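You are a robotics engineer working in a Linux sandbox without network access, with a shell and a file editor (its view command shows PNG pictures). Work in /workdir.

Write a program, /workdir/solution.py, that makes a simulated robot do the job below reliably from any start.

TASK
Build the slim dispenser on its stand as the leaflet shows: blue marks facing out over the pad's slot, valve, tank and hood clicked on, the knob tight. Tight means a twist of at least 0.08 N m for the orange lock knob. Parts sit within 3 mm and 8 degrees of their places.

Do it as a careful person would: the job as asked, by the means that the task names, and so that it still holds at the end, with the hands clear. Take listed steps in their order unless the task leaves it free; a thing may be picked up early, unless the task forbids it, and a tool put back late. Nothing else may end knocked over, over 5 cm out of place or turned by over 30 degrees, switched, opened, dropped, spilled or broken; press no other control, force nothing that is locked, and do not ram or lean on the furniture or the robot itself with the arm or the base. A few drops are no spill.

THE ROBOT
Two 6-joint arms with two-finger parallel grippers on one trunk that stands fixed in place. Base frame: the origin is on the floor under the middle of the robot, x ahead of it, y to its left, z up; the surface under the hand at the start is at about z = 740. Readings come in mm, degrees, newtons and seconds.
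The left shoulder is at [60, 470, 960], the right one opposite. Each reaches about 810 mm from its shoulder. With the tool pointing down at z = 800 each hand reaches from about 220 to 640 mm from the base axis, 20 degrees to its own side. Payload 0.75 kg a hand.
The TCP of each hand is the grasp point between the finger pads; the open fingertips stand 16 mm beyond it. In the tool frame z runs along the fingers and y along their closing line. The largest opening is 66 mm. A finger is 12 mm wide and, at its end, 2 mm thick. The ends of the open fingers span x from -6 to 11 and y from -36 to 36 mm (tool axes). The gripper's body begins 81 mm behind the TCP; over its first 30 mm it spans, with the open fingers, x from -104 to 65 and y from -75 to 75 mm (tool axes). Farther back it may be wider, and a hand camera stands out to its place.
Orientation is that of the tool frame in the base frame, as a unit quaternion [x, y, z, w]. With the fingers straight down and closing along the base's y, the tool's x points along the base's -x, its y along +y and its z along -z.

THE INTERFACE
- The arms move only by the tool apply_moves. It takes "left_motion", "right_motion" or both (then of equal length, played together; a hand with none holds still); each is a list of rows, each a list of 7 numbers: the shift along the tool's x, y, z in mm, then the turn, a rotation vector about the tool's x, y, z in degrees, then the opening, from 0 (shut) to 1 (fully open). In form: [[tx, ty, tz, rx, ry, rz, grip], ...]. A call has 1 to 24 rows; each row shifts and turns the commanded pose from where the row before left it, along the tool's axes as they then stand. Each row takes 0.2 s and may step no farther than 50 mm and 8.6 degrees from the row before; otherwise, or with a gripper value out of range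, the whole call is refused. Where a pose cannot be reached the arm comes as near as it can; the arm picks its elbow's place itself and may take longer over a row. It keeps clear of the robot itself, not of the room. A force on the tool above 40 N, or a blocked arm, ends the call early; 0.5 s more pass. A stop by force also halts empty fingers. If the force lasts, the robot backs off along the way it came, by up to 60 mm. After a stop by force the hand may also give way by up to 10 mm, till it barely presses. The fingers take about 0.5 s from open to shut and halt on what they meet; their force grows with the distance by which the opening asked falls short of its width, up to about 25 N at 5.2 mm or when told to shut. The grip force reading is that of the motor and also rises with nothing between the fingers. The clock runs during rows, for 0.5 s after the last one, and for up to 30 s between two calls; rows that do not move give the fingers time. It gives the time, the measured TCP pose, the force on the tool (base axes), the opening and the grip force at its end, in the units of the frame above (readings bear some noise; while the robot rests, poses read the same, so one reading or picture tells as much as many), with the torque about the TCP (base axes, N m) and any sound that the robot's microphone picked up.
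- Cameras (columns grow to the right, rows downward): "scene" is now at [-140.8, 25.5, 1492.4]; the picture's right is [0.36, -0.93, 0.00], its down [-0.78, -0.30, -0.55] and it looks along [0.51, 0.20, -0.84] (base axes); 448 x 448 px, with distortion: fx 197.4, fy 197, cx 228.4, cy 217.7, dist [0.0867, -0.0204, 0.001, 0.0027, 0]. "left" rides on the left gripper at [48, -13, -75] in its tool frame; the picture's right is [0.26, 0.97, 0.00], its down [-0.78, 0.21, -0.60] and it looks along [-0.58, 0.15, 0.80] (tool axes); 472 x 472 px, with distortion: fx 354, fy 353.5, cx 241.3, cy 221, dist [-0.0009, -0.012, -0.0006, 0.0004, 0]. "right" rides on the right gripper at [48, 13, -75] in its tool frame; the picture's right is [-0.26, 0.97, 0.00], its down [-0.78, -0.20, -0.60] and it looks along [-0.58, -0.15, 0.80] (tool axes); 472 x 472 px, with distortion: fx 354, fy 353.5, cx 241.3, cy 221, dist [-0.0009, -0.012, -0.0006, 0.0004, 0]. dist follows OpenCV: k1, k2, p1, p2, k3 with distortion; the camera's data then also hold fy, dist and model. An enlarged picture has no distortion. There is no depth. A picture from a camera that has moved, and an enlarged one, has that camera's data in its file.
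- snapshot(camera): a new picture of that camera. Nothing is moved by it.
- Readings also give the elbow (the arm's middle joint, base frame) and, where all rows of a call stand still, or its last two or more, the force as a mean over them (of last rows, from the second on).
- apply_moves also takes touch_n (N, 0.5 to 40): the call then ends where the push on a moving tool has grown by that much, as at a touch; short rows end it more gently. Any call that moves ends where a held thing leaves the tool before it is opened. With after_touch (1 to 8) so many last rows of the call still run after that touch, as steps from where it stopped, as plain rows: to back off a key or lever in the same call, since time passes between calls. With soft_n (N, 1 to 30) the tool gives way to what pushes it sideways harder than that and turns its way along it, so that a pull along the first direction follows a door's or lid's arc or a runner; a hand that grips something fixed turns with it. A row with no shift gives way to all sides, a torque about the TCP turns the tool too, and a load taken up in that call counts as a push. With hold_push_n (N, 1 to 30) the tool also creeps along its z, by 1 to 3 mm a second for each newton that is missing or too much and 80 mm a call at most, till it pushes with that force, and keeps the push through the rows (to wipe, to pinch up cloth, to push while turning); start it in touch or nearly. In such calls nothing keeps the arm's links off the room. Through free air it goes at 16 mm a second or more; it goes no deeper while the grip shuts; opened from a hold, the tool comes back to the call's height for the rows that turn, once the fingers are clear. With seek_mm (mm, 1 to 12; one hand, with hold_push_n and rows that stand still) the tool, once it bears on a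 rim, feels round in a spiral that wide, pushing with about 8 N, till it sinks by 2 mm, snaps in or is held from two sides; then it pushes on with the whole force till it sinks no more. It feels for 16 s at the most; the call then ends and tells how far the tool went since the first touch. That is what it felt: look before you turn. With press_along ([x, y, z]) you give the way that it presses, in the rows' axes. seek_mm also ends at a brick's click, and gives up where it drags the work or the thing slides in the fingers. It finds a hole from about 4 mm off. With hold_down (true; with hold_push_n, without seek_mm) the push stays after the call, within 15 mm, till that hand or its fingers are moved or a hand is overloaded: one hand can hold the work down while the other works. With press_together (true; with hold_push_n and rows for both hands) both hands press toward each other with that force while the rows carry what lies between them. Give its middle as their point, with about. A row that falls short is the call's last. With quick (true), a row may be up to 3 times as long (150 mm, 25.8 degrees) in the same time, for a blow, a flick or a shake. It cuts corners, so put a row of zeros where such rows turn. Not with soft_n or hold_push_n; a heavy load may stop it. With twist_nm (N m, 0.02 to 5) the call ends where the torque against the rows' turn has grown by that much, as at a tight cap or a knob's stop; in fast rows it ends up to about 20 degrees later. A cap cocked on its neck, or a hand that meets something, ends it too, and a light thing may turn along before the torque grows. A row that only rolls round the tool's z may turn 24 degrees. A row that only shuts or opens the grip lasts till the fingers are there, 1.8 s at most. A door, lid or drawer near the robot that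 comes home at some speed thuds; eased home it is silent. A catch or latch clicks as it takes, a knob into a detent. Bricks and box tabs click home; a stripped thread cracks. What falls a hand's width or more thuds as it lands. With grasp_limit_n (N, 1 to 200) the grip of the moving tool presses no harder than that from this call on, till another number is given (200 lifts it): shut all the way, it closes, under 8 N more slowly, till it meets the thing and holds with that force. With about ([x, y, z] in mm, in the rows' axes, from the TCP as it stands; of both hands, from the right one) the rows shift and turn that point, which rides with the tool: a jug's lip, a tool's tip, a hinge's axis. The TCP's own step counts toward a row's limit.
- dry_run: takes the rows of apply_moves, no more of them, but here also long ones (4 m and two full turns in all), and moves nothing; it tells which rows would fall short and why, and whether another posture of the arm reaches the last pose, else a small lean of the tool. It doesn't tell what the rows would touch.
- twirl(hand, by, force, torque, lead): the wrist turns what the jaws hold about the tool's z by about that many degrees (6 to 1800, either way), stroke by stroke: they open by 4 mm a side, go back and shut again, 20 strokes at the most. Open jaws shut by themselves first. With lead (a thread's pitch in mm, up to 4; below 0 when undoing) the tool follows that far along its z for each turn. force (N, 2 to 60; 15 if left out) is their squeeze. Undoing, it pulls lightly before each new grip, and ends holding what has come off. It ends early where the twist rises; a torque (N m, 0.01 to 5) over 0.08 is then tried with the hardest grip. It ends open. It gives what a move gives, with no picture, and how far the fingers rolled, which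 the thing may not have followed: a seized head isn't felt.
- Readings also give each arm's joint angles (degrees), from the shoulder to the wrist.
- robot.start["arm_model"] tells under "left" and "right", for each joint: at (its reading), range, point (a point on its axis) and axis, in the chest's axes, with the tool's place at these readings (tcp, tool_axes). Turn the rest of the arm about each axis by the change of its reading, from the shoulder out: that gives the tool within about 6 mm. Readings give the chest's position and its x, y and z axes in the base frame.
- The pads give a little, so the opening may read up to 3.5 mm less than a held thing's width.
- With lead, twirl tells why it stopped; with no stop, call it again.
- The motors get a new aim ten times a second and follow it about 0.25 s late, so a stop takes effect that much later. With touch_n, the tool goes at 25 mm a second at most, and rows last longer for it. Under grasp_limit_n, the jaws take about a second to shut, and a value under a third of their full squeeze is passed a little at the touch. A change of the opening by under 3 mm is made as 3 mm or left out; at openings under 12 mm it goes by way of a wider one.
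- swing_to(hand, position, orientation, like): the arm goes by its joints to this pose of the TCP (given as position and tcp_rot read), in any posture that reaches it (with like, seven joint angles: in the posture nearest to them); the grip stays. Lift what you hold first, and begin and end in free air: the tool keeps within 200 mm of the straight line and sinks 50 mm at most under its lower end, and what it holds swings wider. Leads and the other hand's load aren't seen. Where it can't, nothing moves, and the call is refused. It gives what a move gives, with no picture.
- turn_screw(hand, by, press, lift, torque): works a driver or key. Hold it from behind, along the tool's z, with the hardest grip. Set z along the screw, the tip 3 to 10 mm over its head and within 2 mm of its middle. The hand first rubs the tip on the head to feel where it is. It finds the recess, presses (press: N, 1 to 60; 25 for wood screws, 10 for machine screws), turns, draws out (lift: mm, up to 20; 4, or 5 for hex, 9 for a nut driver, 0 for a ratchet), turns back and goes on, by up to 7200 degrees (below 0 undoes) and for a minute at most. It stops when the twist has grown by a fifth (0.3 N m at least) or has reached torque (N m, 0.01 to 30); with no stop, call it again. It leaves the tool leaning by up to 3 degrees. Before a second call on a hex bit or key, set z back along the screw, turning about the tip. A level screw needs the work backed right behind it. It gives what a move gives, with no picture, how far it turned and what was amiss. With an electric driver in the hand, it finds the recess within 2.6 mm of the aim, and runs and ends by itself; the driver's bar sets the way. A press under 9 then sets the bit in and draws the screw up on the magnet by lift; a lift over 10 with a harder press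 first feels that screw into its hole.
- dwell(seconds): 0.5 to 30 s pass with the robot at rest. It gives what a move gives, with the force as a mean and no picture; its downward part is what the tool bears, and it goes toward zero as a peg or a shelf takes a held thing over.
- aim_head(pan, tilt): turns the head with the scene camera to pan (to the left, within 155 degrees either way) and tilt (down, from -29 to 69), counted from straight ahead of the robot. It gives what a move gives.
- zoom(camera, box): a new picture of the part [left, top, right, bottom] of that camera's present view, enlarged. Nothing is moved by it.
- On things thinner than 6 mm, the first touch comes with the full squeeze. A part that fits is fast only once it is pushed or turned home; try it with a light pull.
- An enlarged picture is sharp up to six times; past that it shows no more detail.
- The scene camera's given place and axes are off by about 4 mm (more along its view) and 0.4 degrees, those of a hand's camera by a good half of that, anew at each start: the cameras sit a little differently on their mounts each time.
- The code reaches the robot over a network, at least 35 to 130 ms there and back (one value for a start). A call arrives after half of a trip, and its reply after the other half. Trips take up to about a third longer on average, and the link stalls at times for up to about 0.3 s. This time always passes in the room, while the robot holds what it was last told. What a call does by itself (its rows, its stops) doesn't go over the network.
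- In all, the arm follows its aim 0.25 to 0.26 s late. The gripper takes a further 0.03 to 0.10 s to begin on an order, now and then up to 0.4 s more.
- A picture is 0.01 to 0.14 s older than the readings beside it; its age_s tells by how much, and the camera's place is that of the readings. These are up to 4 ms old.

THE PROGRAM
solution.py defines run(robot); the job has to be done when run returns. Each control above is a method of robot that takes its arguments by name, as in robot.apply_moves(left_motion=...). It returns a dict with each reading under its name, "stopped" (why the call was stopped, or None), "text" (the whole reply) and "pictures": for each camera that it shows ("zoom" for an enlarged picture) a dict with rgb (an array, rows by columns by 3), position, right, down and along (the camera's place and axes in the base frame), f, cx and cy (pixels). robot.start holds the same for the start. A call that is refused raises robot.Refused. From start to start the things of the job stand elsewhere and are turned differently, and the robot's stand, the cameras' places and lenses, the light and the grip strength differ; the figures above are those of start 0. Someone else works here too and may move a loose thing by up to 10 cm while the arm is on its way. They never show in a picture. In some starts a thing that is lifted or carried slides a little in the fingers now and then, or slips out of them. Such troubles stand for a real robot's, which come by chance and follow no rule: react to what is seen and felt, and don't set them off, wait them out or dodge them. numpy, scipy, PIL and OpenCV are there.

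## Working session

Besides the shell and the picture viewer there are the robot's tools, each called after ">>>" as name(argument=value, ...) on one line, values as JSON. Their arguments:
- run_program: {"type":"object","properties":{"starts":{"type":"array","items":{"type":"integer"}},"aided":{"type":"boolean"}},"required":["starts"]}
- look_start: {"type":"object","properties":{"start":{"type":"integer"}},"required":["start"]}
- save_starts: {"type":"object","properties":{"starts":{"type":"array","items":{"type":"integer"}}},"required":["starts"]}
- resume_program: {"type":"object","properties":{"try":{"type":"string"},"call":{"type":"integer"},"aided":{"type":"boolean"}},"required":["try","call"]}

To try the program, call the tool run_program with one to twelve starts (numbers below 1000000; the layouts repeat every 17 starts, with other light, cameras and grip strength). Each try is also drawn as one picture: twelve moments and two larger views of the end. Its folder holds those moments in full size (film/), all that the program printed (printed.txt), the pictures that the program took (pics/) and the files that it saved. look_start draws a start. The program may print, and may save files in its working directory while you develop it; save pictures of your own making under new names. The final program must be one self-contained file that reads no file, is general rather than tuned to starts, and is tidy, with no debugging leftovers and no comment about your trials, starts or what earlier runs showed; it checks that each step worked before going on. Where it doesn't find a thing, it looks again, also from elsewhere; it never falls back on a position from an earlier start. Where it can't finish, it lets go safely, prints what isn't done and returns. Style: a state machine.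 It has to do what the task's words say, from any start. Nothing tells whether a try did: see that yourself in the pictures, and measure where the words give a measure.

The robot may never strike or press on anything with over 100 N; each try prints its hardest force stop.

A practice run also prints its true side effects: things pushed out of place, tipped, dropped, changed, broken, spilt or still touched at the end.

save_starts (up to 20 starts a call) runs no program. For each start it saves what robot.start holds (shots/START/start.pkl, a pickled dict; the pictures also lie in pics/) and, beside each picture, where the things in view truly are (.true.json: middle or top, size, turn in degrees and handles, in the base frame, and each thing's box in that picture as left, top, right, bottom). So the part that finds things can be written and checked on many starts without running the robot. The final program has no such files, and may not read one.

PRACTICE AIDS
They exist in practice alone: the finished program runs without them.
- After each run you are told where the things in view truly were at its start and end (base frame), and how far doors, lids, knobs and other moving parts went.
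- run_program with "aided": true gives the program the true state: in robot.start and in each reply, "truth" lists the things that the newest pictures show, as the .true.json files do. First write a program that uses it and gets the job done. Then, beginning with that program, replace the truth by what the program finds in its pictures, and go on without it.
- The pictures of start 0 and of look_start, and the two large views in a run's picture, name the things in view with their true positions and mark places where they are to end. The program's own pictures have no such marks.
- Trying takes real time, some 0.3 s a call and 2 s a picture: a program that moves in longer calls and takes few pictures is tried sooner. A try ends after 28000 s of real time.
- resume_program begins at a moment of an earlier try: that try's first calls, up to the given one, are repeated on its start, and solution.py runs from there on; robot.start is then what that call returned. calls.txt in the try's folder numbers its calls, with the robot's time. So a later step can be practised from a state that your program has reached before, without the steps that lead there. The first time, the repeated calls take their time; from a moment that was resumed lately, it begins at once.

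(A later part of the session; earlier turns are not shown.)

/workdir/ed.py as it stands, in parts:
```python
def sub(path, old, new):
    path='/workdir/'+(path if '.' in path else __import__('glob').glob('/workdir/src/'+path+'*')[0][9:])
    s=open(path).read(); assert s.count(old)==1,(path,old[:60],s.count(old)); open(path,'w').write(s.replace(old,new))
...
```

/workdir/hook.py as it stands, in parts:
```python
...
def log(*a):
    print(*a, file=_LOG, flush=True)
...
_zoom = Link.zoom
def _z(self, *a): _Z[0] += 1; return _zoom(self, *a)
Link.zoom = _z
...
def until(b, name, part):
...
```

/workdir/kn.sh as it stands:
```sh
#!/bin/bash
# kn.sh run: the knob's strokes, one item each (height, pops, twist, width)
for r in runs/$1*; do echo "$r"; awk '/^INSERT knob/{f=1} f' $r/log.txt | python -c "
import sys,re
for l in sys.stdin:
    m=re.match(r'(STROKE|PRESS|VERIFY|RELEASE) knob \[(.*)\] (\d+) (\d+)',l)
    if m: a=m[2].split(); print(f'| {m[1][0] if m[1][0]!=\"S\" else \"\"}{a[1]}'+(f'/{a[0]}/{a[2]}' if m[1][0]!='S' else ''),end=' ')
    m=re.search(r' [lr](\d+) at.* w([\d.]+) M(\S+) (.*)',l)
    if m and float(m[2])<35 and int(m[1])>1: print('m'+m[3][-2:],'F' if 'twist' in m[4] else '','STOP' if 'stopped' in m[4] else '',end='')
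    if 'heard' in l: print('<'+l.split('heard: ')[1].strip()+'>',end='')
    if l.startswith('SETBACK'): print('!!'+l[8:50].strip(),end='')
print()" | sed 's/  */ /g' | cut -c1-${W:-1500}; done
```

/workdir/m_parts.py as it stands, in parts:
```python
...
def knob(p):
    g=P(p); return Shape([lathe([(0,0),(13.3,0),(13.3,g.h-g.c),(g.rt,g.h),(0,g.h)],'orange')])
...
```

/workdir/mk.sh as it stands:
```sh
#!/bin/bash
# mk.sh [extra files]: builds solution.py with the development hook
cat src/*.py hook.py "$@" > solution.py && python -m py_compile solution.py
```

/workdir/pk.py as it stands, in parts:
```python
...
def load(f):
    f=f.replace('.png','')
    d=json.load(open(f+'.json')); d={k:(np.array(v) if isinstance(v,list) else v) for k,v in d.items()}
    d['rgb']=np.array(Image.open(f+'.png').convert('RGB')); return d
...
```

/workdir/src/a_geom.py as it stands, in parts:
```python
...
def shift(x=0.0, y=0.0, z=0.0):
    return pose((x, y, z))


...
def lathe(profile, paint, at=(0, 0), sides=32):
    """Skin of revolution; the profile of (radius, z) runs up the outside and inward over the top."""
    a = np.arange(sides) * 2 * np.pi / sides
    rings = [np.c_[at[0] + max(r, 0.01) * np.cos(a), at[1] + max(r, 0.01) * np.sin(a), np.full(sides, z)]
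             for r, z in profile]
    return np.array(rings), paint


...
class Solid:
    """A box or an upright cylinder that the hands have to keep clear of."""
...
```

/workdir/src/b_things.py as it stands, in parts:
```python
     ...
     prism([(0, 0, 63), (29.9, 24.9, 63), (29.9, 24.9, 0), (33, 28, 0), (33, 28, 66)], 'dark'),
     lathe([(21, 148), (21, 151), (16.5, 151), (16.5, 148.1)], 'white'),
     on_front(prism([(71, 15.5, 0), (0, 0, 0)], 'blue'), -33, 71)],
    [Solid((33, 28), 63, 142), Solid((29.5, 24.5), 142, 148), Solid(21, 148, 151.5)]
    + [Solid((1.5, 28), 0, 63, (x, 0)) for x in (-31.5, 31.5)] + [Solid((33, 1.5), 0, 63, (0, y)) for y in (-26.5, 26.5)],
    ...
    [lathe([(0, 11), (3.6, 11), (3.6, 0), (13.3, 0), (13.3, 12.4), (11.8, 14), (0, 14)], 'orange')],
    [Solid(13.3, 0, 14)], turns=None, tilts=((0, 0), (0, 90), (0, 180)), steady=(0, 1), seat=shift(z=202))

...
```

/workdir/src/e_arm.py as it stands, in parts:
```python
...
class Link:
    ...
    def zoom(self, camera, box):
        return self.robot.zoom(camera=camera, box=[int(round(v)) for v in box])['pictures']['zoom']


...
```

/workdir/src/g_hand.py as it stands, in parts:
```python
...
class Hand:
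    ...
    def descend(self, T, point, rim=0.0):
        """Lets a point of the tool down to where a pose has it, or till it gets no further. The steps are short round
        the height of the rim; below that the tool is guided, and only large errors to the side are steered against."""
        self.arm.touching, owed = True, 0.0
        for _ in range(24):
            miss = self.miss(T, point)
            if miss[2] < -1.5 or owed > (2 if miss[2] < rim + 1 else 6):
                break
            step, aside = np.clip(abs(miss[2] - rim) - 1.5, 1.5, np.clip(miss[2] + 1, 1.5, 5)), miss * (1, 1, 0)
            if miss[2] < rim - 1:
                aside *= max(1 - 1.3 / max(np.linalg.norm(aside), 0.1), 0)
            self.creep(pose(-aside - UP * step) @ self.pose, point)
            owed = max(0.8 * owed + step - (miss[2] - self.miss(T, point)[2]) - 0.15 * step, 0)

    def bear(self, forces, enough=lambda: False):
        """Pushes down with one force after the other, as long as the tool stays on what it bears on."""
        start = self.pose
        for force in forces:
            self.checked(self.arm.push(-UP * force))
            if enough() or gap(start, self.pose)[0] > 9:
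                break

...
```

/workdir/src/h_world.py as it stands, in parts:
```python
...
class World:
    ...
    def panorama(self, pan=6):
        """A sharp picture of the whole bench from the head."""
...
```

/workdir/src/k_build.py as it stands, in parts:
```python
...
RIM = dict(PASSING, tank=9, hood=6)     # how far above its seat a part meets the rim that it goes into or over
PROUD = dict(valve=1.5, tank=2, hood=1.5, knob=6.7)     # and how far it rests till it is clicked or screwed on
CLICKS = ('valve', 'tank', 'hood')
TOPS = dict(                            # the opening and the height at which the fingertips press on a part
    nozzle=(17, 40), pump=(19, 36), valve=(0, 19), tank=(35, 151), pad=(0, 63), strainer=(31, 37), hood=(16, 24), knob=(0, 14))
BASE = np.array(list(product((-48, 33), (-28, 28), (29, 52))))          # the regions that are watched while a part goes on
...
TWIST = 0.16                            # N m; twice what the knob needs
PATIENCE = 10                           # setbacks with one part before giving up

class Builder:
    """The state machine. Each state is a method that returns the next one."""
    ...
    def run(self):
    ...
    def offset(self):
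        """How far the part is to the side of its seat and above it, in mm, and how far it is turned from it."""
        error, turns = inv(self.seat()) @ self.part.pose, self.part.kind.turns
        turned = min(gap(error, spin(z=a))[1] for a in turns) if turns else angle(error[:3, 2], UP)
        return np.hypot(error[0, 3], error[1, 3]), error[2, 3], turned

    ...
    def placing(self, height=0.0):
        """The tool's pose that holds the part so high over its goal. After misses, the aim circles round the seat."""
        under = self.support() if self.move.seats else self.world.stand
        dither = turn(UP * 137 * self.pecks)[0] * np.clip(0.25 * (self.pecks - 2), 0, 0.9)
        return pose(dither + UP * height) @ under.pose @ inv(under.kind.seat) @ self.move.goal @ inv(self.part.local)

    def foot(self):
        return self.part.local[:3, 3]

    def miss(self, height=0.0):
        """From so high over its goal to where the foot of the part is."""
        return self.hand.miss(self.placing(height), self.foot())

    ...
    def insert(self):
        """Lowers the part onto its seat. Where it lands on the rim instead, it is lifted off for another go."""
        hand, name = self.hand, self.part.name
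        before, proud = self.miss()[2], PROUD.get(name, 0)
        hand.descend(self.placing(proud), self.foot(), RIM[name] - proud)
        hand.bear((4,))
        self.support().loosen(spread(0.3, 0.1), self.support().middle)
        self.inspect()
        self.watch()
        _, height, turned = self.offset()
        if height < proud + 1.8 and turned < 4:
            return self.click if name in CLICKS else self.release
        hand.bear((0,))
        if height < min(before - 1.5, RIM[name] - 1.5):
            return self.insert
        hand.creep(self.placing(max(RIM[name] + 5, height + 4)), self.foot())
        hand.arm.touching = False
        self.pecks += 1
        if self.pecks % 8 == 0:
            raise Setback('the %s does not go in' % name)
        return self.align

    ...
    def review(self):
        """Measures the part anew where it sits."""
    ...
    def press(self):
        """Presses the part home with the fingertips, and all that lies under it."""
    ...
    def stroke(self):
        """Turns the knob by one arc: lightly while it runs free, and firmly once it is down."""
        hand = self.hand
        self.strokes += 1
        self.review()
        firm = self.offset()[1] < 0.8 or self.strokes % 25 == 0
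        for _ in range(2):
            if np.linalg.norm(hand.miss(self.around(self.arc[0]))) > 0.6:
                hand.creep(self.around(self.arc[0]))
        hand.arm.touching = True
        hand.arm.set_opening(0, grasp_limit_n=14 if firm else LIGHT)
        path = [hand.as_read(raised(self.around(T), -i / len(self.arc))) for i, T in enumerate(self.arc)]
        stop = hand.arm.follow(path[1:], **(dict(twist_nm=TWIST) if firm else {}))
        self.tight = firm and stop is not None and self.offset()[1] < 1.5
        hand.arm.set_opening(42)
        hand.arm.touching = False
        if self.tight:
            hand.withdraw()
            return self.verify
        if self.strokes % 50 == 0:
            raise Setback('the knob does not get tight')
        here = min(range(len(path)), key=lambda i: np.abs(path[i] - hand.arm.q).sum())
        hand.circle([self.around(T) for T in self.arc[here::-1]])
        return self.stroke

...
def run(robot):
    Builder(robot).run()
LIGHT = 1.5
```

```bash
cd /workdir && r=$(ls -d runs/031*); sed -n '160,182p;236,292p' $r/log.txt | sed 's/  */ /g; s/\[ /[/g' | cut -c1-190; head -5 $r/calls.txt; wc -l $r/calls.txt
```

```text
 t126 l1 at[461.2 40.6 943.2] lag[-2.6 -0.7 -0.4 -0.2 0.1 -0. ] F[2.9 -1.9 1.5] w54.8 
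 t127 l1 at[461.1 40.8 941.6] lag[-2.5 -0.8 -1.1 -0.2 0.1 -0. ] F[3.2 -0.8 0.7] w54.8 
 t128 l1 at[461.1 40.7 940.8] lag[-2.5 -0.6 -2.6 -0.1 0.1 -0.1] F[2. -0.3 0.8] w54.8 
 t128 l1 at[461.7 40.5 940.4] lag[-3.1 -0.2 -5. 0. 0.2 0.1] F[0. -1.9 4.1] w54.8 
 t129 l1 at[462. 40.5 940.2] lag[-3.3 -0.1 -7.2 0. 0.4 -0.1] F[0.2 -0.7 7. ] w54.8 
 t131 l4 at[461.8 40.7 940.2] lag[-2.2 0.5 -13.1 0.8 1.2 0.1] F[-2.4 3.7 6.8] w54.8 
 42 True hood s=0.68 p=1.00 v=1.00 d=[-0.1 -0. 0. 0. 0.1 -0.2] seat[0.1 -0.5 1.7] [0.2 -0.7 -0.1] inhand[-0.1 -0.1 0.3] [-0. -0.2 0.2]
 43 True hood s=0.69 p=1.00 v=1.00 d=[-0. -0. 0.1 -0. -0. -0. ] seat[0. -0.5 1.7] [0.2 -0.7 -0.1] inhand[-0.1 -0.1 0.2] [-0. -0.2 0.2]
 43 None tank seat[0.1 0.2 -0.1] [0.1 -0.1 0. ]
 43 None stand 
 44 True hood s=0.80 p=0.72 v=0.74 d=[0.4 -0.2 -0.1 0.1 -0.1 0.1] seat[0.4 -0.5 1.6] [0.3 -0.8 -0. ] inhand[-0.2 -0.1 0.3] [-0.1 -0.2 0.1]
 44 True tank s=0.83 p=1.00 v=0.17 d=[0.2 -0.2 0.3 0.1 -0. 0.1] seat[0.2 0.2 0.1] [0.1 -0.1 0. ]
 44 None stand 
CLICK hood [0.5 1.6 0.7] 1 0 cpu25
 t133 l4 at[462.1 40.5 939.4] lag[-7.2 2.9 -27.6 1.6 2.8 0.2] F[-2.1 2.1 14. ] w54.8 
 t134 l4 at[462.1 40.5 938.6] lag[-11.4 4.8 -42.9 2.4 4.5 0.6] F[-2.6 4.5 22.1] w54.8 heard: snap
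 t136 l4 at[461.9 40.7 939.1] lag[0.2 -0.7 -3. -0.1 0.1 -0. ] F[-3.6 6.1 3.9] w54.8 
RELEASE hood [0.3 0.3 0.6] 2 0 cpu25
 t137 l1 at[461.8 40.4 939. ] lag[0.3 -0.4 -2.9 0. 0. 0. ] F[0.3 -1. 0.3] w66.0 
 t138 l5 at[428.6 37.5 985.7] lag[-1.7 -2.9 15.6 -1.5 -0.8 -0.7] F[0. 0.3 -1.5] w66.0 
VERIFY hood [0.3 0.3 0.6] 2 0 cpu25
 45 True hood s=0.72 p=1.00 v=0.99 d=[-0.8 -0.3 0.4 -0.6 0.4 -0.3] seat[-0.6 -0.8 0.7] [-0.4 0.4 0.4]
 45 None tank seat[0.2 0.2 0.1] [0.1 -0.1 0. ]
 61 True hood s=0.54 p=0.49 v=0.95 d=[-0.1 0.3 0.3 -0.4 -0.2 0. ] seat[0. -0. 0.2] [-0.1 -0.1 0.2]
 61 None stand 
 t182 l2 at[465.8 46.7 982.3] lag[1.2 2.6 2.5 -0.1 -0.3 0.1] F[1.5 -2.7 1.2] w25.8 
 62 True knob s=0.82 p=1.00 v=0.98 d=[-0.5 0.7 0.4 -0.5 -0. -0. ] seat[-1.8 -0.5 13.6] [0.5 -0.6 -123.3] inhand[-0.4 0.1 1.2] [-0.3 0.6 0.1]
 62 True hood s=0.76 p=0.98 v=0.63 d=[0.3 0. -0.2 0.1 -0. 0. ] seat[0. -0. 0.2] [-0.1 -0.1 0.2]
 62 None stand 
 63 True knob s=0.83 p=0.93 v=0.76 d=[-0.1 -0.7 -0. 0.8 -0.1 -0.1] seat[-1.9 -0.7 13.6] [0.6 -0.5 -123.3] inhand[-0.5 0.1 1.3] [-0.3 0.7 0.2]
 63 True hood s=0.59 p=0.54 v=0.84 d=[0.1 -0.1 -0. -0.5 -0.2 -0.1] seat[0. -0. 0.2] [-0.1 -0.1 0.2]
 63 None stand 
 t183 l1 at[467.5 47.5 982.3] lag[1.3 2.6 -1.7 0.3 -0.2 0. ] F[0.9 -0.7 0.9] w25.8 
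INSERT knob [0.2 13.4 0.8] 2 0 cpu32
 t184 l1 at[467.6 47.8 979.8] lag[1.4 2.4 -2.8 0.3 -0. 0.1] F[0.5 -1. 0.7] w25.8 
 t185 l1 at[467.1 48.1 976.8] lag[2. 2.1 -3.3 0.3 -0. 0.2] F[0.6 -1.4 2.7] w25.8 
 t186 l1 at[468. 48.5 977. ] lag[1.1 1.7 -5. 0.5 0.1 0. ] F[0.3 -0.1 0.8] w25.8 
 t186 l1 at[468.3 48.4 976.1] lag[0.8 1.8 -5.6 0.4 0.2 0.1] F[-0.6 0.6 1.6] w25.8 
 t187 l1 at[468.4 48.6 975.2] lag[0.7 1.6 -6.2 0.5 0.2 0. ] F[-0.9 1.7 2.4] w25.8 
 t188 l1 at[468.9 48.1 975.2] lag[0.2 2.1 -7.7 0.7 0.2 -0.2] F[-1.7 0.1 4. ] w25.8 heard: pop
 t189 l4 at[468.8 48.3 975. ] lag[-2.5 1.5 -15.2 1.4 1.3 -0.3] F[-1.4 2.9 7.3] w25.8 
 64 True knob s=0.84 p=1.00 v=0.97 d=[-0.5 0.6 0.5 0.1 1. -0.4] seat[0.6 0.6 6.8] [-0.1 -0.9 -123.5] inhand[-0.4 -0. 0.7] [0.5 1.2 -0.1]
 65 True knob s=0.85 p=1.00 v=0.97 d=[-0.2 0.2 0.1 0. 0.1 0.1] seat[0.5 0.7 6.8] [-0.1 -0.8 -123.4] inhand[-0.3 -0. 0.6] [0.5 1.3 -0.2]
 65 True hood s=0.83 p=0.95 v=0.53 d=[0.5 0. -0.2 0.1 0. -0.2] seat[0.3 0. 0.1] [-0. -0.1 0.2]
 65 None stand 
 66 True knob s=0.86 p=0.89 v=0.75 d=[0.5 -1.1 -0.2 1.3 -0.1 0.4] seat[0.9 0. 6.5] [0.2 -0.3 -123. ] inhand[-0.6 0.1 1.3] [0.1 1.6 -0.3]
 66 True hood s=0.67 p=0.67 v=0.70 d=[0. 0.3 0.1 -0.3 -0.2 -0.1] seat[0.3 0.1 0.2] [-0.1 -0.2 0.2]
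 66 None stand 
RELEASE knob [0.7 6.3 0.1] 2 1 cpu32
 t192 l1 at[468.5 48.2 975.4] lag[-2.2 1.6 -15.6 1.6 0.9 -0.2] F[0. -0.9 0.2] w39.8 
 t194 l5 at[451.8 77.7 1018.8] lag[0. 3.5 8.8 -0.3 -0.6 -0.1] F[2.6 -2.7 1.2] w39.8 
VERIFY knob [0.7 6.3 0.1] 2 1 cpu32
 67 True knob s=0.84 p=1.00 v=1.00 d=[-1.6 0.9 1.5 -0.7 0.2 1.1] seat[-0.1 0.3 7.4] [-0.3 -0.8 -122.3]
 67 True hood s=0.89 p=0.94 v=0.49 d=[0.2 -0.3 -0. -0.8 0.9 -0.7] seat[0.4 0.1 0.2] [-0.3 0.2 -0.1]
 67 None stand 
 68 True knob s=0.84 p=0.61 v=1.00 d=[0.2 -1.5 -0.2 1.4 0. -0.5] seat[0.5 -0.3 6.7] [0.4 -0. -122.3]
 68 True hood s=0.64 p=0.67 v=0.72 d=[-0.4 -0.6 0.3 -0.2 0.5 0. ] seat[0.3 -0.2 0.2] [-0.4 0.3 -0.1]
 68 None stand 
WIND cpu33
 t199 r15 at[299.2 -474.5 1051.6] lag[-3. -2.6 2.5 -1.1 0.3 -0.5] F[1.9 -0.8 0.8] w66.0 
 t200 l1 at[451.1 78.6 1018.8] lag[0.7 2.6 8.8 -0.3 -0.6 -0.1] F[2.1 -3.1 0.2] w42.8 
 t202 l4 at[451.7 54.2 1014.5] lag[1.2 -3. 1.6 0.1 -0.1 0.2] F[-3.9 2.7 -1.6] w42.8 
 69 True knob s=0.86 p=0.98 v=1.00 d=[-1.5 0.9 0.7 -1. -0.1 0. ] seat[-0.4 -0.1 7. ] [0. -1. -122.3]
 69 True hood s=0.90 p=0.90 v=0.49 d=[0.7 -1.6 -1.9 0.4 -0.1 0. ] seat[0.4 -0.5 -0.2] [-0.2 0.3 -0.1]
 69 None stand 
 t204 l6 at[466.6 41.2 975.8] lag[4.6 0.7 1.1 -0.3 -0.1 0.4] F[-2.6 3.3 -0.3] w42.8 
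 t207 l13 at[465.2 37.7 970.7] lag[-0.8 -1.8 -0.3 -0.3 -0.2 0.2] F[-3.9 4.6 -1. ] w42.8 
STROKE knob [1.6 7.9 0.9] 2 1 cpu35
 70 True knob s=0.89 p=0.99 v=1.00 d=[-0.1 0.3 -0.6 0.6 -0.3 -0.2] seat[-0.5 0.9 7.5] [0.4 -0.7 -122.5]
 70 True hood s=0.89 p=0.78 v=0.49 d=[0.1 1.5 0. -0.2 0.3 0.6] seat[0.4 -0.2 -0.2] [-0.3 0.3 0.1]
 70 None stand 
 t208 l1 at[464.5 38.4 971.9] lag[-1.7 -1.9 2.7 -0.6 -0.3 0. ] F[-2.5 4. -2.1] w42.8 M-0.08 
 t209 l1 at[463.7 37.4 969.4] lag[-2.4 -0.2 5.4 -0.5 -0.3 0.2] F[3.2 -3.7 0.9] w42.8 M-0.08 
 t212 l1 at[462.9 38. 967.7] lag[-1.6 -0.8 7.1 -0.7 -0.5 -0.2] F[0.8 -2.2 1.7] w26.6 M-0.04 {'grasp_limit_n': 1.5} 
 t217 l24 at[472.7 41.9 976.9] lag[1.6 0.5 0.8 -0.2 -0.2 -0.3] F[-5.3 3.7 -0.8] w26.6 M0.04 heard: pop
 t218 l1 at[472.9 41.6 977.1] lag[1.4 0.8 0.6 -0.2 -0.3 -0.3] F[-6.4 4.1 -1.5] w41.6 M0.02 
 t223 l24 at[463.4 38.3 969.9] lag[-0.4 -1.3 0.3 -0.3 -0.1 0.1] F[-4.5 6.2 -1.2] w41.6 M-0.03 
 t224 l1 at[464.3 39.2 969.3] lag[-1.3 -2.6 0.5 -0.2 -0.3 -0.1] F[-3.1 4.7 -1.2] w41.6 M-0.04 
STROKE knob [1.1 7.6 1.1] 2 2 cpu35
 71 True knob s=0.86 p=0.99 v=1.00 d=[-0.4 -0. 1. 0.1 0.1 -0.9] seat[-0.8 -0.1 8.3] [0.6 -0.5 -123.2]
1 1.0 s apply_moves
2 1.1 s zoom
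3 2.2 s apply_moves
4 2.3 s zoom
5 3.4 s apply_moves
962 runs/031_start9/calls.txt
```

```bash
cd /workdir && for r in runs/02[0-9]* runs/030*; do [ -f $r/log.txt ] || continue; echo "== $r"; awk '/^[A-Z_]+ /{st=$1" "$2} /heard/{print st, $0}' $r/log.txt | sed 's/  */ /g; s/\[ /[/g; s/lag\[[^]]*\]//' | cut -c1-130; done | head -90
```

```text
== runs/020_start4
INSERT cpu21 t177 r4 at[421. 83.2 850.7]  F[-1.2 -3.5 22.6] w20.4 heard: snap
INSERT cpu32 t278 l4 at[419.2 90.5 906.9]  F[3.1 -2.6 23.1] w55.3 heard: snap
== runs/021_start4
INSERT cpu24 t178 r4 at[422. 83. 854.]  F[-3.1 -3.2 20.5] w20.3 heard: snap
CARRY cpu31 t216 l24 at[306.1 353.4 936.9]  F[1.4 -2.2 0. ] w0.0 stopped in row 21 (left hand): the held thing left the tool; the 
== runs/022_start4
== runs/022_start9
== runs/023_start4
INSERT cpu16 t100 l4 at[418.9 90.8 906.2]  F[2.1 -2. 19.3] w55.6 heard: snap
INSERT cpu39 t289 l4 at[414.2 90.7 939.6]  F[1.5 -2.7 22. ] w54.8 heard: snap
== runs/023_start9
INSERT cpu11 t61 r4 at[461.3 25.4 924.7]  F[-7.3 -6.1 24.7] w58.2 heard: snap
INSERT cpu23 t168 l2 at[463.3 43.3 968.8]  F[0.7 0.7 0.7] w39.6 heard: pop
INSERT cpu23 t170 l2 at[463.4 43.9 962. ]  F[0.7 0.4 1.6] w39.6 heard: snap
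INSERT cpu30 t230 l4 at[463.1 40.6 934.3]  F[-2.8 4.4 34. ] w55.0 heard: snap
== runs/024_start9
INSERT cpu15 t86 r4 at[459.4 23.4 924.4]  F[0.3 4.5 20.4] w58.4 heard: snap
INSERT cpu21 t146 l4 at[463. 40.7 939.1]  F[-2.8 5.8 18.3] w54.8 heard: snap
ALIGN knob t199 l2 at[468. 40.7 973.7]  F[0.4 -1. 10.5] w26.0 heard: pop
ALIGN knob t214 l18 at[463.4 37.1 965.5]  F[-3.7 5.6 -1.5] w42.0 heard: snap
ALIGN knob t222 l24 at[471.1 40.2 978.5]  F[-4.8 2.5 0.2] w26.0 heard: pop
ALIGN knob t330 l18 at[465.2 38.4 966.3]  F[-3.2 6.2 -1.8] w42.0 heard: snap
ALIGN knob t332 l1 at[465.5 38.5 967.5]  F[-1.1 2.3 0.8] w26.0 heard: pop
ALIGN knob t343 l18 at[465.2 38.7 964.9]  F[-3.5 5.6 -1.7] w42.0 heard: snap
ALIGN knob t350 l24 at[471.2 40.6 973.7]  F[-6. 3.3 -1.1] w26.0 heard: pop
== runs/025_start9
INSERT cpu28 t135 l4 at[464.3 38.9 945.5]  F[-2.4 2.8 20.9] w54.8 heard: snap
SURVEY cpu31 t166 l1 at[428.5 44.5 910.5]  F[-1.7 3.2 0. ] w0.0 heard: pop
SURVEY cpu31 after dwell {'heard:', 'pop'}
SURVEY cpu31 t186 l4 at[462.5 40.4 964.7]  F[-0.9 -0.1 19.3] w14.4 heard: snap
SURVEY cpu31 t200 l1 at[428.7 44.4 942.7]  F[-2.4 3.9 -0.8] w0.0 heard: thud
SURVEY cpu31 after dwell {'heard:', 'thud'}
SURVEY cpu31 t229 l5 at[429.1 38.7 987.8]  F[0.4 -1.4 -1.7] w14.0 heard: pop
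== runs/026_start4
SAY relaxed t87 l1 at[353.7 184.2 1041.9]  F[1.2 -0.8 0.3] w66.0 heard: thud
== runs/027_start9
INSERT cpu13 t64 r4 at[460.6 24.5 924.9]  F[-2.9 -4. 21.4] w58.4 heard: snap
SAY start t68 r2 at[461.5 26.8 931.3]  F[-1. -1. -3.3] w58.4 heard: pop
SAY (0, t87 r2 at[477. 18.5 930. ]  F[-4.8 -1.2 31.6] w0.0 heard: snap
SAY (0, t127 r2 at[496.1 15.5 823.1]  F[3.2 -2.2 -0.1] w0.0 heard: pop
SAY open t131 r1 at[495.7 16.6 825.4]  F[0.4 0.5 -0.6] w0.0 heard: thud
== runs/028_start9
INSERT cpu20 t73 r4 at[459.9 22.7 924.4]  F[-2.7 0.4 20.3] w58.6 heard: snap
INSERT cpu78 t398 l4 at[459.2 44.9 933.5]  F[2.3 -1.9 21.1] w54.8 heard: snap
INSERT cpu87 t453 l2 at[469.4 40.4 974.5]  F[0.5 -1.3 6.8] w25.8 heard: pop
== runs/029_start9
INSERT cpu18 t86 r4 at[460.1 23.7 924.6]  F[0.1 1.4 22.7] w58.4 heard: snap
ALIGN hood t162 l4 at[468. 36.5 946.4]  F[-2.9 4.7 6.2] w54.8 {'hold_push_n': 6, 'seek_mm': 3, 'press_along': [0.5392272171764159,
SAY (1.5, SAY (1.5, 0) [1.8 -0.2 9.2] -> [5.3 -3.8 7. ] [6.6 7. 1.5] F [-2.9 4.7 6.2] dt 19 1 1 None | ['the left tool went since 
== runs/030_start9
CLICK tank t90 r4 at[460.4 24.6 925.2]  F[0.5 3.8 20.4] w58.2 heard: snap
INSERT hood t168 l4 at[461.9 41.7 940.9]  F[-0.1 2.5 3.8] w54.8 heard: pop
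SAY in t171 l1 at[462.3 42. 943.8]  F[-1. 1.2 -1.9] w54.8 heard: snap
```

```bash
cd /workdir && ls shots/9 shots/9/pics; python -c "
import json,glob
f=sorted(glob.glob('shots/9/**/*.true.json',recursive=True))[0]
d=json.load(open(f)); print(json.dumps(d)[:900])
"; grep -n "t18[89]\.\| 18[89]\.\| 21[678]\." runs/031_start9/calls.txt | head; cat ed.py; cat x6.py
```

```text
shots/9:
pics
start.pkl

shots/9/pics:
000_left.json
000_left.png
000_left.true.json
000_right.json
000_right.png
000_right.true.json
000_scene.json
000_scene.png
000_scene.true.json
{"time_s": 0.0, "things": [{"name": "white nozzle", "centre": [439.0, -43.0, 760.0], "size": [24.0, 24.0, 40.0], "yaw": -172.0, "tilt": 0, "foot_top_z": [740.0, 780.0], "box": [-13, 84, 19, 119]}, {"name": "blue pump", "centre": [375.0, -150.0, 784.0], "size": [28.0, 28.0, 36.0], "yaw": -90.0, "tilt": 0, "foot_top_z": [766.0, 802.0]}, {"name": "grey push pad", "centre": [485.0, -105.0, 775.0], "size": [46.0, 14.0, 63.0], "yaw": -90.0, "tilt": 0, "foot_top_z": [744.0, 807.0]}, {"name": "yellow strainer", "centre": [313.0, -133.0, 758.0], "size": [41.0, 41.0, 37.0], "yaw": -160.0, "tilt": 0, "foot_top_z": [740.0, 777.0]}, {"name": "red valve", "centre": [375.0, -200.0, 776.0], "size": [22.0, 22.0, 19.0], "yaw": -90.0, "tilt": 0, "foot_top_z": [766.0, 785.0]}, {"name": "dispenser tank body", "centre": [320.0, 21.0, 768.0], "size": [56.0, 66.0, 152.0], "yaw": -67.0, "tilt": 90, "foot_top_z":
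174:174 189.2 s apply_moves
175:175 189.3 s zoom
176:176 189.5 s zoom
177:177 189.9 s zoom
192:192 216.9 s apply_moves
193:193 217.9 s apply_moves
def sub(path, old, new):
    path='/workdir/'+(path if '.' in path else __import__('glob').glob('/workdir/src/'+path+'*')[0][9:])
    s=open(path).read(); assert s.count(old)==1,(path,old[:60],s.count(old)); open(path,'w').write(s.replace(old,new))
def cut(path, start, end, new):
    """replaces from start up to (not including) end"""
    path='/workdir/'+(path if '.' in path else __import__('glob').glob('/workdir/src/'+path+'*')[0][9:])
    s=open(path).read(); assert s.count(start)==1,(path,start,s.count(start)); i=s.index(start); j=s.index(end,i+1) if end else len(s); open(path,'w').write(s[:i]+new+s[j:])
def main(b):
    b.todo=['tank','hood']; b.unheard=1
    until(b,'insert','hood')
    hand=b.hand; foot=b.foot(); st=b.insert; n=0
    while n<8:
        st=st()
        if st==b.click:
            n+=1; log('SAY in after pecks',b.pecks,np.array(b.offset())); b.pecks=0
            hand.bear((0,)); hand.creep(b.placing(6),foot); hand.creep(b.placing(12),foot); hand.arm.touching=False
            hand.glide(b.placing(45)@spin(z=2)); b.inspect(); st=b.align
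    hand.arm.set_opening(0)
```

```bash
cd /workdir && python - <<'EOF'
from ed import *
sub('hook.py', "def _z(self, *a): _Z[0] += 1; return _zoom(self, *a)", '''_TR = {}
def _truth(r):
    for l in r['text'].split('\\n'):
        if l.startswith('heard'): log('   ZOOM', l)
    t = r.get('truth') or []
    t = t.get('things', []) if isinstance(t, dict) else t
    out = ''
    for th in t:
        for key in ('tank', 'hood', 'knob', 'valve'):
            if key in th['name'] and 'centre' in th:
                v = (*map(int, th['centre']), th.get('tilt'))
                if _TR.get(key) != v: _TR[key] = v; out += f' {key}{v}'
    if out: log('   TRUE', out)
def _z(self, camera, box):
    _Z[0] += 1; r = self.robot.zoom(camera=camera, box=[int(round(v)) for v in box]); _truth(r); return r['pictures']['zoom']''')
# tank ring refit, knob seat
sub('b', "lathe([(21, 148), (21, 151), (16.5, 151), (16.5, 148.1)], 'white')", "lathe([(21.1, 148), (21.1, 152.1), (17.9, 152.1), (16.5, 150.7), (16.5, 148.1)], 'white')")
sub('b', "Solid(21, 148, 151.5)", "Solid(21, 148, 152)")
sub('b', "seat=shift(z=202)", "seat=shift(z=203.4)")
sub('k', "knob=6.7)", "knob=5.8)")
sub('k', "tank=(35, 151)", "tank=(35, 152)")
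sub('k', "\nLIGHT = 1.5", "")
sub('k', "grasp_limit_n=14 if firm else LIGHT", "grasp_limit_n=FIRM if firm else LIGHT")
sub('k', "PATIENCE = 10 ", "LIGHT, FIRM = 1.5, 14                   # N; the grips that turn the knob. The light one slips before the stack gives way\nPATIENCE = 10 ")
EOF
grep -n "PASSING = " -A1 src/i_plan.py; tail -3 src/k_build.py
```

```text
11:PASSING = dict(                         # how far above its seat a part clears all that it goes into or over
12-    nozzle=29, pump=8, valve=8, tank=66, pad=16, strainer=26, hood=20, knob=10)

def run(robot):
    Builder(robot).run()
```

```bash
cd /workdir && python - <<'EOF'
from ed import *
sub('g', "if miss[2] < -1.5 or owed > (2 if miss[2] < rim + 1 else 6):", "if miss[2] < -1.5 or owed > (2 if miss[2] < rim + 1 else step + 1):")
sub('g', "self.arm.touching, owed = True, 0.0", "self.arm.touching, owed, step = True, 0.0, 0.0")
sub('i', "hood=20, knob=10)", "hood=20, knob=9)")
sub('k', "firm = self.offset()[1] < 0.8 or self.strokes % 25 == 0", "firm = self.offset()[1] < 0.6 or self.strokes * len(self.arc) > 520")
sub('k', """        hand.descend(self.placing(proud), self.foot(), RIM[name] - proud)
        hand.bear((4,))
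""", """        hand.descend(self.placing(proud), self.foot(), RIM[name] - proud)
        hand.bear((1 if name == 'knob' else 4,))
""")
EOF
cat > x5.py <<'EOF'
def main(b):
    b.todo=['tank','hood','knob']; b.unheard=1
    until(b,'verify','nothing') if 0 else None
    f = Builder.verify
    def g(self):
        if self.part.name=='knob' and self.tight: raise _Stop
        return f(self)
    Builder.verify = g
    try: b.run()
    except _Stop: pass
    Builder.verify = f
    b.review(); log('SAY tight', np.array(b.offset()), b.link.snaps, b.link.pops)
    b.world.panorama()
    b.presses = 2
    b.press(); b.review(); b.world.panorama(); log('SAY pressed', np.array(b.offset()), b.link.snaps, b.link.pops)
EOF
./mk.sh x5.py
```

```text
(no output)
```

>>> run_program(starts=[9], aided=true)

```text
start 9: the program ran to its end; ended at 623 s after 427 calls; force stops 0; side effects: none; picture: runs/032_start9/film.png
truly, at the start (base frame, mm): white nozzle middle [439.0, -43.0, 760.0], turned -172.0 degrees; blue pump middle [375.0, -150.0, 784.0], turned -90.0 degrees; grey push pad middle [485.0, -105.0, 775.0], turned -90.0 degrees; yellow strainer middle [313.0, -133.0, 758.0], turned -160.0 degrees; red valve middle [375.0, -200.0, 776.0], turned -90.0 degrees; dispenser tank body middle [320.0, 21.0, 768.0], turned -67.0 degrees; tank hood middle [427.0, 175.0, 757.0], turned 107.0 degrees; orange lock knob middle [347.0, 181.0, 747.0], turned 20.0 degrees; dispenser leaflet middle [654.0, -47.0, 873.0], turned -88.0 degrees
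truly, at the end (base frame, mm): white nozzle middle [439.0, -43.0, 760.0], turned -172.0 degrees; blue pump middle [375.0, -150.0, 784.0], turned -90.0 degrees; grey push pad middle [485.0, -105.0, 775.0], turned -90.0 degrees; yellow strainer middle [313.0, -133.0, 758.0], turned -160.0 degrees; red valve middle [375.0, -200.0, 776.0], turned -90.0 degrees; dispenser tank body middle [470.0, 40.0, 853.0], turned -90.0 degrees; tank hood middle [470.0, 40.0, 936.0], turned 90.0 degrees; orange lock knob middle [470.0, 40.0, 951.0], turned 134.0 degrees; dispenser leaflet middle [654.0, -47.0, 873.0], turned -88.0 degrees; light switch rocker middle [835.0, -100.0, 1193.0], turned to 7.0 degrees (shut -7.0, open 7.0)
truly, parts that move: light switch rocker turns from -7 (shut) to 7 (open) degrees: 7 at the start, 7 to 7 on the way, 7 at the end
SETBACKS | grasp:the knob is not where it was
```

```bash
cd /workdir && ./kn.sh 032; awk '/^[A-Z_]+ /{st=$1" "$2} /heard|TRUE|SAY/{print st, $0}' runs/032*/log.txt | sed 's/  */ /g; s/\[ /[/g; s/lag\[[^]]*\]//' | cut -c1-130 | awk '/CLICK tank/{f=1} f' | grep -v "^\(LIFT\|CARRY\|ALIGN\|GRASP\)" | head -70
```

```text
runs/032_start9
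<pop><snap>| R5.1/0.5/1.5 | V5.1/0.5/1.5 | 5.9 <pop>m05 m03 | 5.4 m08 m10 | 4.9 m05 m06 | 4.6 m04 m05 | 4.2 m08 m04 | 3.7 m06 m05 | 3.4 m04 m03 | 3.1 m06 m08 | 2.7 m06 m08 | 2.3 m02 m05 | 1.9 m08 m05 | 1.5 m05 m09 | 1.1 m05 m05 | 0.8 m08 F m09 F | 0.4 m04 F m09 F | 0.1 m15 F m10 F | -0.3 m04 F m00 F STOP| P0.1/1./0.4 
CLICK tank t69 r4 at[459.3 21.8 924.3]  F[4.9 6. 20. ] w58.6 heard: snap
CLICK tank t70 r4 at[459.3 22.2 924.5]  F[3.1 1.4 3. ] w58.6 heard: pop
RELEASE tank t71 r1 at[458.3 22.7 924.5]  F[-0.8 0. 0.5] w66.0 heard: snap
VERIFY tank TRUE tank(470, 40, 852, 0) tank(427, 175, 757, 0)
SURVEY cpu16 TRUE tank(470, 40, 852, 0) tank(427, 175, 757, 0)
SURVEY cpu16 TRUE tank(470, 40, 852, 0) tank(427, 175, 757, 0)
SURVEY cpu16 TRUE tank(470, 40, 852, 0) tank(427, 175, 757, 0)
SURVEY cpu16 TRUE tank(470, 40, 852, 0) tank(427, 175, 757, 0)
SURVEY cpu16 TRUE tank(470, 40, 852, 0) tank(427, 175, 757, 0)
SURVEY cpu16 TRUE tank(470, 40, 852, 0) tank(427, 175, 757, 0)
APPROACH hood TRUE tank(470, 40, 852, 0) tank(427, 175, 757, 0)
INSERT hood TRUE tank(470, 40, 852, 0) tank(471, 39, 942, 1) hood(471, 39, 942, 1)
INSERT hood TRUE tank(470, 40, 852, 0) tank(471, 39, 942, 1)
INSERT hood TRUE tank(470, 40, 852, 0) tank(471, 39, 942, 1)
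INSERT hood TRUE tank(470, 40, 852, 0) tank(470, 41, 941, 1) hood(470, 41, 941, 1)
INSERT hood TRUE tank(470, 40, 852, 0) tank(470, 41, 941, 1)
INSERT hood TRUE tank(470, 40, 852, 0) tank(470, 41, 941, 1)
INSERT hood TRUE tank(470, 40, 852, 0) tank(470, 40, 937, 3) hood(470, 40, 937, 3)
INSERT hood TRUE tank(470, 40, 852, 0) tank(470, 40, 937, 3)
INSERT hood TRUE tank(470, 40, 852, 0) tank(470, 40, 937, 3)
CLICK hood t163 l4 at[462.3 42.4 938.8]  F[3.2 -4.2 20.7] w54.8 heard: snap
VERIFY hood TRUE tank(470, 40, 852, 0) tank(470, 40, 935, 0) hood(470, 40, 935, 0)
VERIFY hood TRUE tank(470, 40, 852, 0) tank(470, 40, 935, 0)
SURVEY cpu30 TRUE tank(470, 40, 852, 0) tank(470, 40, 935, 0)
SURVEY cpu30 TRUE tank(470, 40, 852, 0) tank(470, 40, 935, 0)
SURVEY cpu30 TRUE tank(470, 40, 852, 0) tank(470, 40, 935, 0)
SURVEY cpu30 TRUE tank(470, 40, 852, 0) tank(470, 40, 935, 0)
SURVEY cpu30 TRUE tank(470, 40, 852, 0) tank(470, 40, 935, 0)
SURVEY cpu30 TRUE tank(470, 40, 852, 0) tank(470, 40, 935, 0)
APPROACH knob TRUE tank(470, 40, 852, 0) tank(470, 40, 935, 0)
SURVEY cpu31 TRUE tank(470, 40, 852, 0) tank(470, 40, 935, 0)
SURVEY cpu31 TRUE tank(470, 40, 852, 0) tank(470, 40, 935, 0)
SURVEY cpu31 TRUE tank(470, 40, 852, 0) tank(470, 40, 935, 0)
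SURVEY cpu31 TRUE tank(470, 40, 852, 0) tank(470, 40, 935, 0)
SURVEY cpu31 TRUE tank(470, 40, 852, 0) tank(470, 40, 935, 0)
SURVEY cpu31 TRUE tank(470, 40, 852, 0) tank(470, 40, 935, 0)
SCOUT cpu32 TRUE tank(470, 40, 852, 0) tank(470, 40, 935, 0)
SCOUT cpu32 TRUE tank(470, 40, 852, 0) tank(470, 40, 935, 0)
SCOUT cpu32 TRUE tank(470, 40, 852, 0) tank(470, 40, 935, 0)
SCOUT cpu32 TRUE tank(470, 40, 852, 0) tank(470, 40, 935, 0)
APPROACH knob TRUE tank(470, 40, 852, 0) tank(470, 40, 935, 0)
INSERT knob t266 l1 at[467.2 41.1 973.2]  F[1.2 -1.6 6.5] w26.0 heard: pop
INSERT knob t267 l4 at[466.5 42.4 973.1]  F[-1.1 1.8 0.6] w26.0 heard: snap
INSERT knob TRUE tank(470, 40, 852, 0) tank(470, 40, 935, 0) knob(470, 40, 956, 0)
INSERT knob TRUE tank(470, 40, 852, 0) tank(470, 40, 935, 0)
INSERT knob TRUE tank(470, 40, 852, 0) tank(470, 40, 935, 0)
VERIFY knob TRUE tank(470, 40, 852, 0) tank(470, 40, 935, 0)
VERIFY knob TRUE tank(470, 40, 852, 0) tank(470, 40, 935, 0)
WIND cpu44 TRUE tank(470, 40, 852, 0) tank(470, 40, 935, 0)
STROKE knob TRUE tank(470, 40, 852, 0) tank(470, 40, 935, 0)
STROKE knob t289 l1 at[460.3 36.9 967.6]  F[3.4 -6. 2. ] w26.4 M0.04 {'grasp_limit_n': 1.5} heard: pop
STROKE knob TRUE tank(470, 40, 852, 0) tank(470, 40, 935, 0)
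STROKE knob TRUE tank(470, 40, 853, 0) tank(470, 40, 936, 0) hood(470, 40, 936, 0) knob(470, 40, 957, 0)
STROKE knob TRUE tank(470, 40, 853, 0) tank(470, 40, 936, 0) knob(470, 40, 956, 0)
STROKE knob TRUE tank(470, 40, 853, 0) tank(470, 40, 936, 0)
STROKE knob TRUE tank(470, 40, 853, 0) tank(470, 40, 936, 0)
STROKE knob TRUE tank(470, 40, 853, 0) tank(470, 40, 936, 0) knob(470, 40, 955, 0)
STROKE knob TRUE tank(470, 40, 853, 0) tank(470, 40, 936, 0)
STROKE knob TRUE tank(470, 40, 853, 0) tank(470, 40, 936, 0) knob(470, 40, 954, 0)
STROKE knob TRUE tank(470, 40, 853, 0) tank(470, 40, 936, 0)
STROKE knob TRUE tank(470, 40, 853, 0) tank(470, 40, 936, 0)
STROKE knob TRUE tank(470, 40, 853, 0) tank(470, 40, 936, 0) knob(470, 40, 953, 0)
STROKE knob TRUE tank(470, 40, 853, 0) tank(470, 40, 936, 0)
STROKE knob TRUE tank(470, 40, 853, 0) tank(470, 40, 936, 0)
STROKE knob TRUE tank(470, 40, 853, 0) tank(470, 40, 936, 0) knob(470, 40, 952, 0)
STROKE knob TRUE tank(470, 40, 853, 0) tank(470, 40, 936, 0)
STROKE knob TRUE tank(470, 40, 853, 0) tank(470, 40, 936, 0) knob(470, 40, 951, 0)
STROKE knob TRUE tank(470, 40, 853, 0) tank(470, 40, 936, 0)
SAY tight SAY tight [1. 0.1 0.4] 4 3
SAY tight TRUE tank(470, 40, 853, 0) tank(470, 40, 936, 0)
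```

```bash
cd /workdir && sed -i "s/for key in ('tank', 'hood', 'knob', 'valve'):/for key in ('body', 'hood', 'knob', 'valve'):/" hook.py; awk '/SAY tight/{f=1} f' runs/032*/log.txt | grep -v "None\|TRUE" | sed 's/  */ /g; s/\[ /[/g' | cut -c1-150; grep -n "STOP\|twist" runs/032*/log.txt | tail -3 | cut -c1-400
```

```text
SAY tight [1. 0.1 0.4] 4 3
PRESS knob [1. 0.1 0.4] 4 3 cpu53
 t601 l1 at[485.9 78.5 1026.9] lag[0.7 0.7 8.7 -0.3 -0.6 0. ] F[5.9 -3.1 1.4] w0.0 
 t605 l15 at[444.2 63.6 1018.7] lag[-0.3 -0.3 4.6 -0.6 -0.3 0. ] F[2.8 -3.7 1.3] w0.0 
 112 True knob s=0.87 p=1.00 v=1.00 d=[-0.3 -0.1 1.8 -0.3 -0.4 1.1] seat[-0.1 1.2 2.1] [-0.5 0. 108.8]
 112 True hood s=0.88 p=0.77 v=0.55 d=[1.5 -0.4 -0. 0.6 0.1 0.7] seat[0.1 0.2 1.4] [0.3 0.3 0.3]
 t607 l6 at[467.1 43.2 990.9] lag[6.1 0.4 -2.2 0.1 0.2 0.4] F[-2.4 3. -0.7] w0.0 
 113 True knob s=0.87 p=0.99 v=1.00 d=[-0.4 0.2 -0.4 -0.2 0.1 0.4] seat[-1. 1.3 1.8] [-0.5 0.4 108.9]
 113 True hood s=0.86 p=0.83 v=0.46 d=[-0. 0. 0. 0.2 0.2 0.2] seat[-0. 0.3 1.4] [0.4 0.4 0.4]
 t609 l2 at[467.8 43.1 987.3] lag[3. 3.2 -4.9 0.4 0.4 0.3] F[1. -1.2 0.1] w0.0 
 t610 l2 at[467.5 44.8 982.3] lag[2.5 2.4 -2.8 0.2 0.3 0.3] F[0.4 -2.2 1. ] w0.0 
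 t610 l1 at[468. 44.6 981.3] lag[-1.8 -1.4 -5.3 0.3 0.5 -0.1] F[1. -0.1 1.4] w0.0 
 t611 l1 at[467.6 43.9 981.3] lag[-2.4 -1.2 -6.8 0.4 0.7 -0.2] F[1.9 0. 2. ] w0.0 
 t612 l1 at[467.9 43.6 981.2] lag[-3.3 -0.6 -7.1 0.6 0.8 -0.2] F[1.6 -1.7 3.7] w0.0 
 t614 l4 at[468.1 44. 980.8] lag[-1.5 4.1 -24.7 2.2 2.2 0.1] F[-1.6 2.6 10.3] w0.0 
 t615 l4 at[468.5 44.5 980.4] lag[-4.4 6.9 -38.6 3.6 3.6 0.1] F[-1.1 2.4 15.5] w0.0 
 t616 l4 at[468.2 44.3 979. ] lag[-6.5 10.5 -51.4 5.1 4.7 0.1] F[-1.2 0.5 20.7] w0.0 
 t618 l4 at[468.4 43.8 978.6] lag[-9.8 13.7 -66.1 6.3 6.1 0.2] F[-2.2 2.6 28.3] w0.0 
 t619 l4 at[468.5 43.5 978.4] lag[-12.3 16.3 -79.9 7.7 7.3 0.1] F[-4.9 3.8 31.5] w0.0 
 t620 l3 at[469. 42.4 991.9] lag[2.7 -0.4 14. -1.3 -1.3 -0. ] F[-0.9 -0.1 -1.1] w0.0 
 t622 l6 at[446.3 64.3 1042.5] lag[-2.7 0.4 5. -0.2 -0.3 -0.5] F[2.3 -2.4 0.5] w0.0 
 114 True knob s=0.87 p=0.99 v=1.00 d=[-0. -0.4 1.2 -0.3 -0.3 0.6] seat[-1. 0.9 2.6] [-1. 0.4 109.3]
 114 True hood s=0.94 p=0.84 v=0.37 d=[0. -0.7 -0.2 0.4 -0.8 0.3] seat[0. 0.1 1.3] [0.6 0.3 0.4]
SAY pressed [1.9 1.2 1.5] 4 3
687:  t574 l4 at[474.2  45.  975. ] lag[ 1.1  2.3 -1.2 -0.4 -0.4 -0.4] F[-4.5  3.  -0.2] w26.4 M0.10 {'twist_nm': 0.16} 
699:  t593 l24 at[474.2  47.8 974.9] lag[ 0.3  1.4 -2.1 -0.2  0.  -0.2] F[-3.4  3.7  0.7] w23.8 M0.04 {'twist_nm': 0.16} 
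700:  t594 l4 at[475.7  44.9 975.5] lag[ 0.2  2.2 -2.7 -0.  -0.3 -7.9] F[ 0.2 -0.6  1.3] w4.6 M0.00 {'twist_nm': 0.16} stopped in row 3 (left hand): the held thing left the tool; the commanded pose is now the measured one
```

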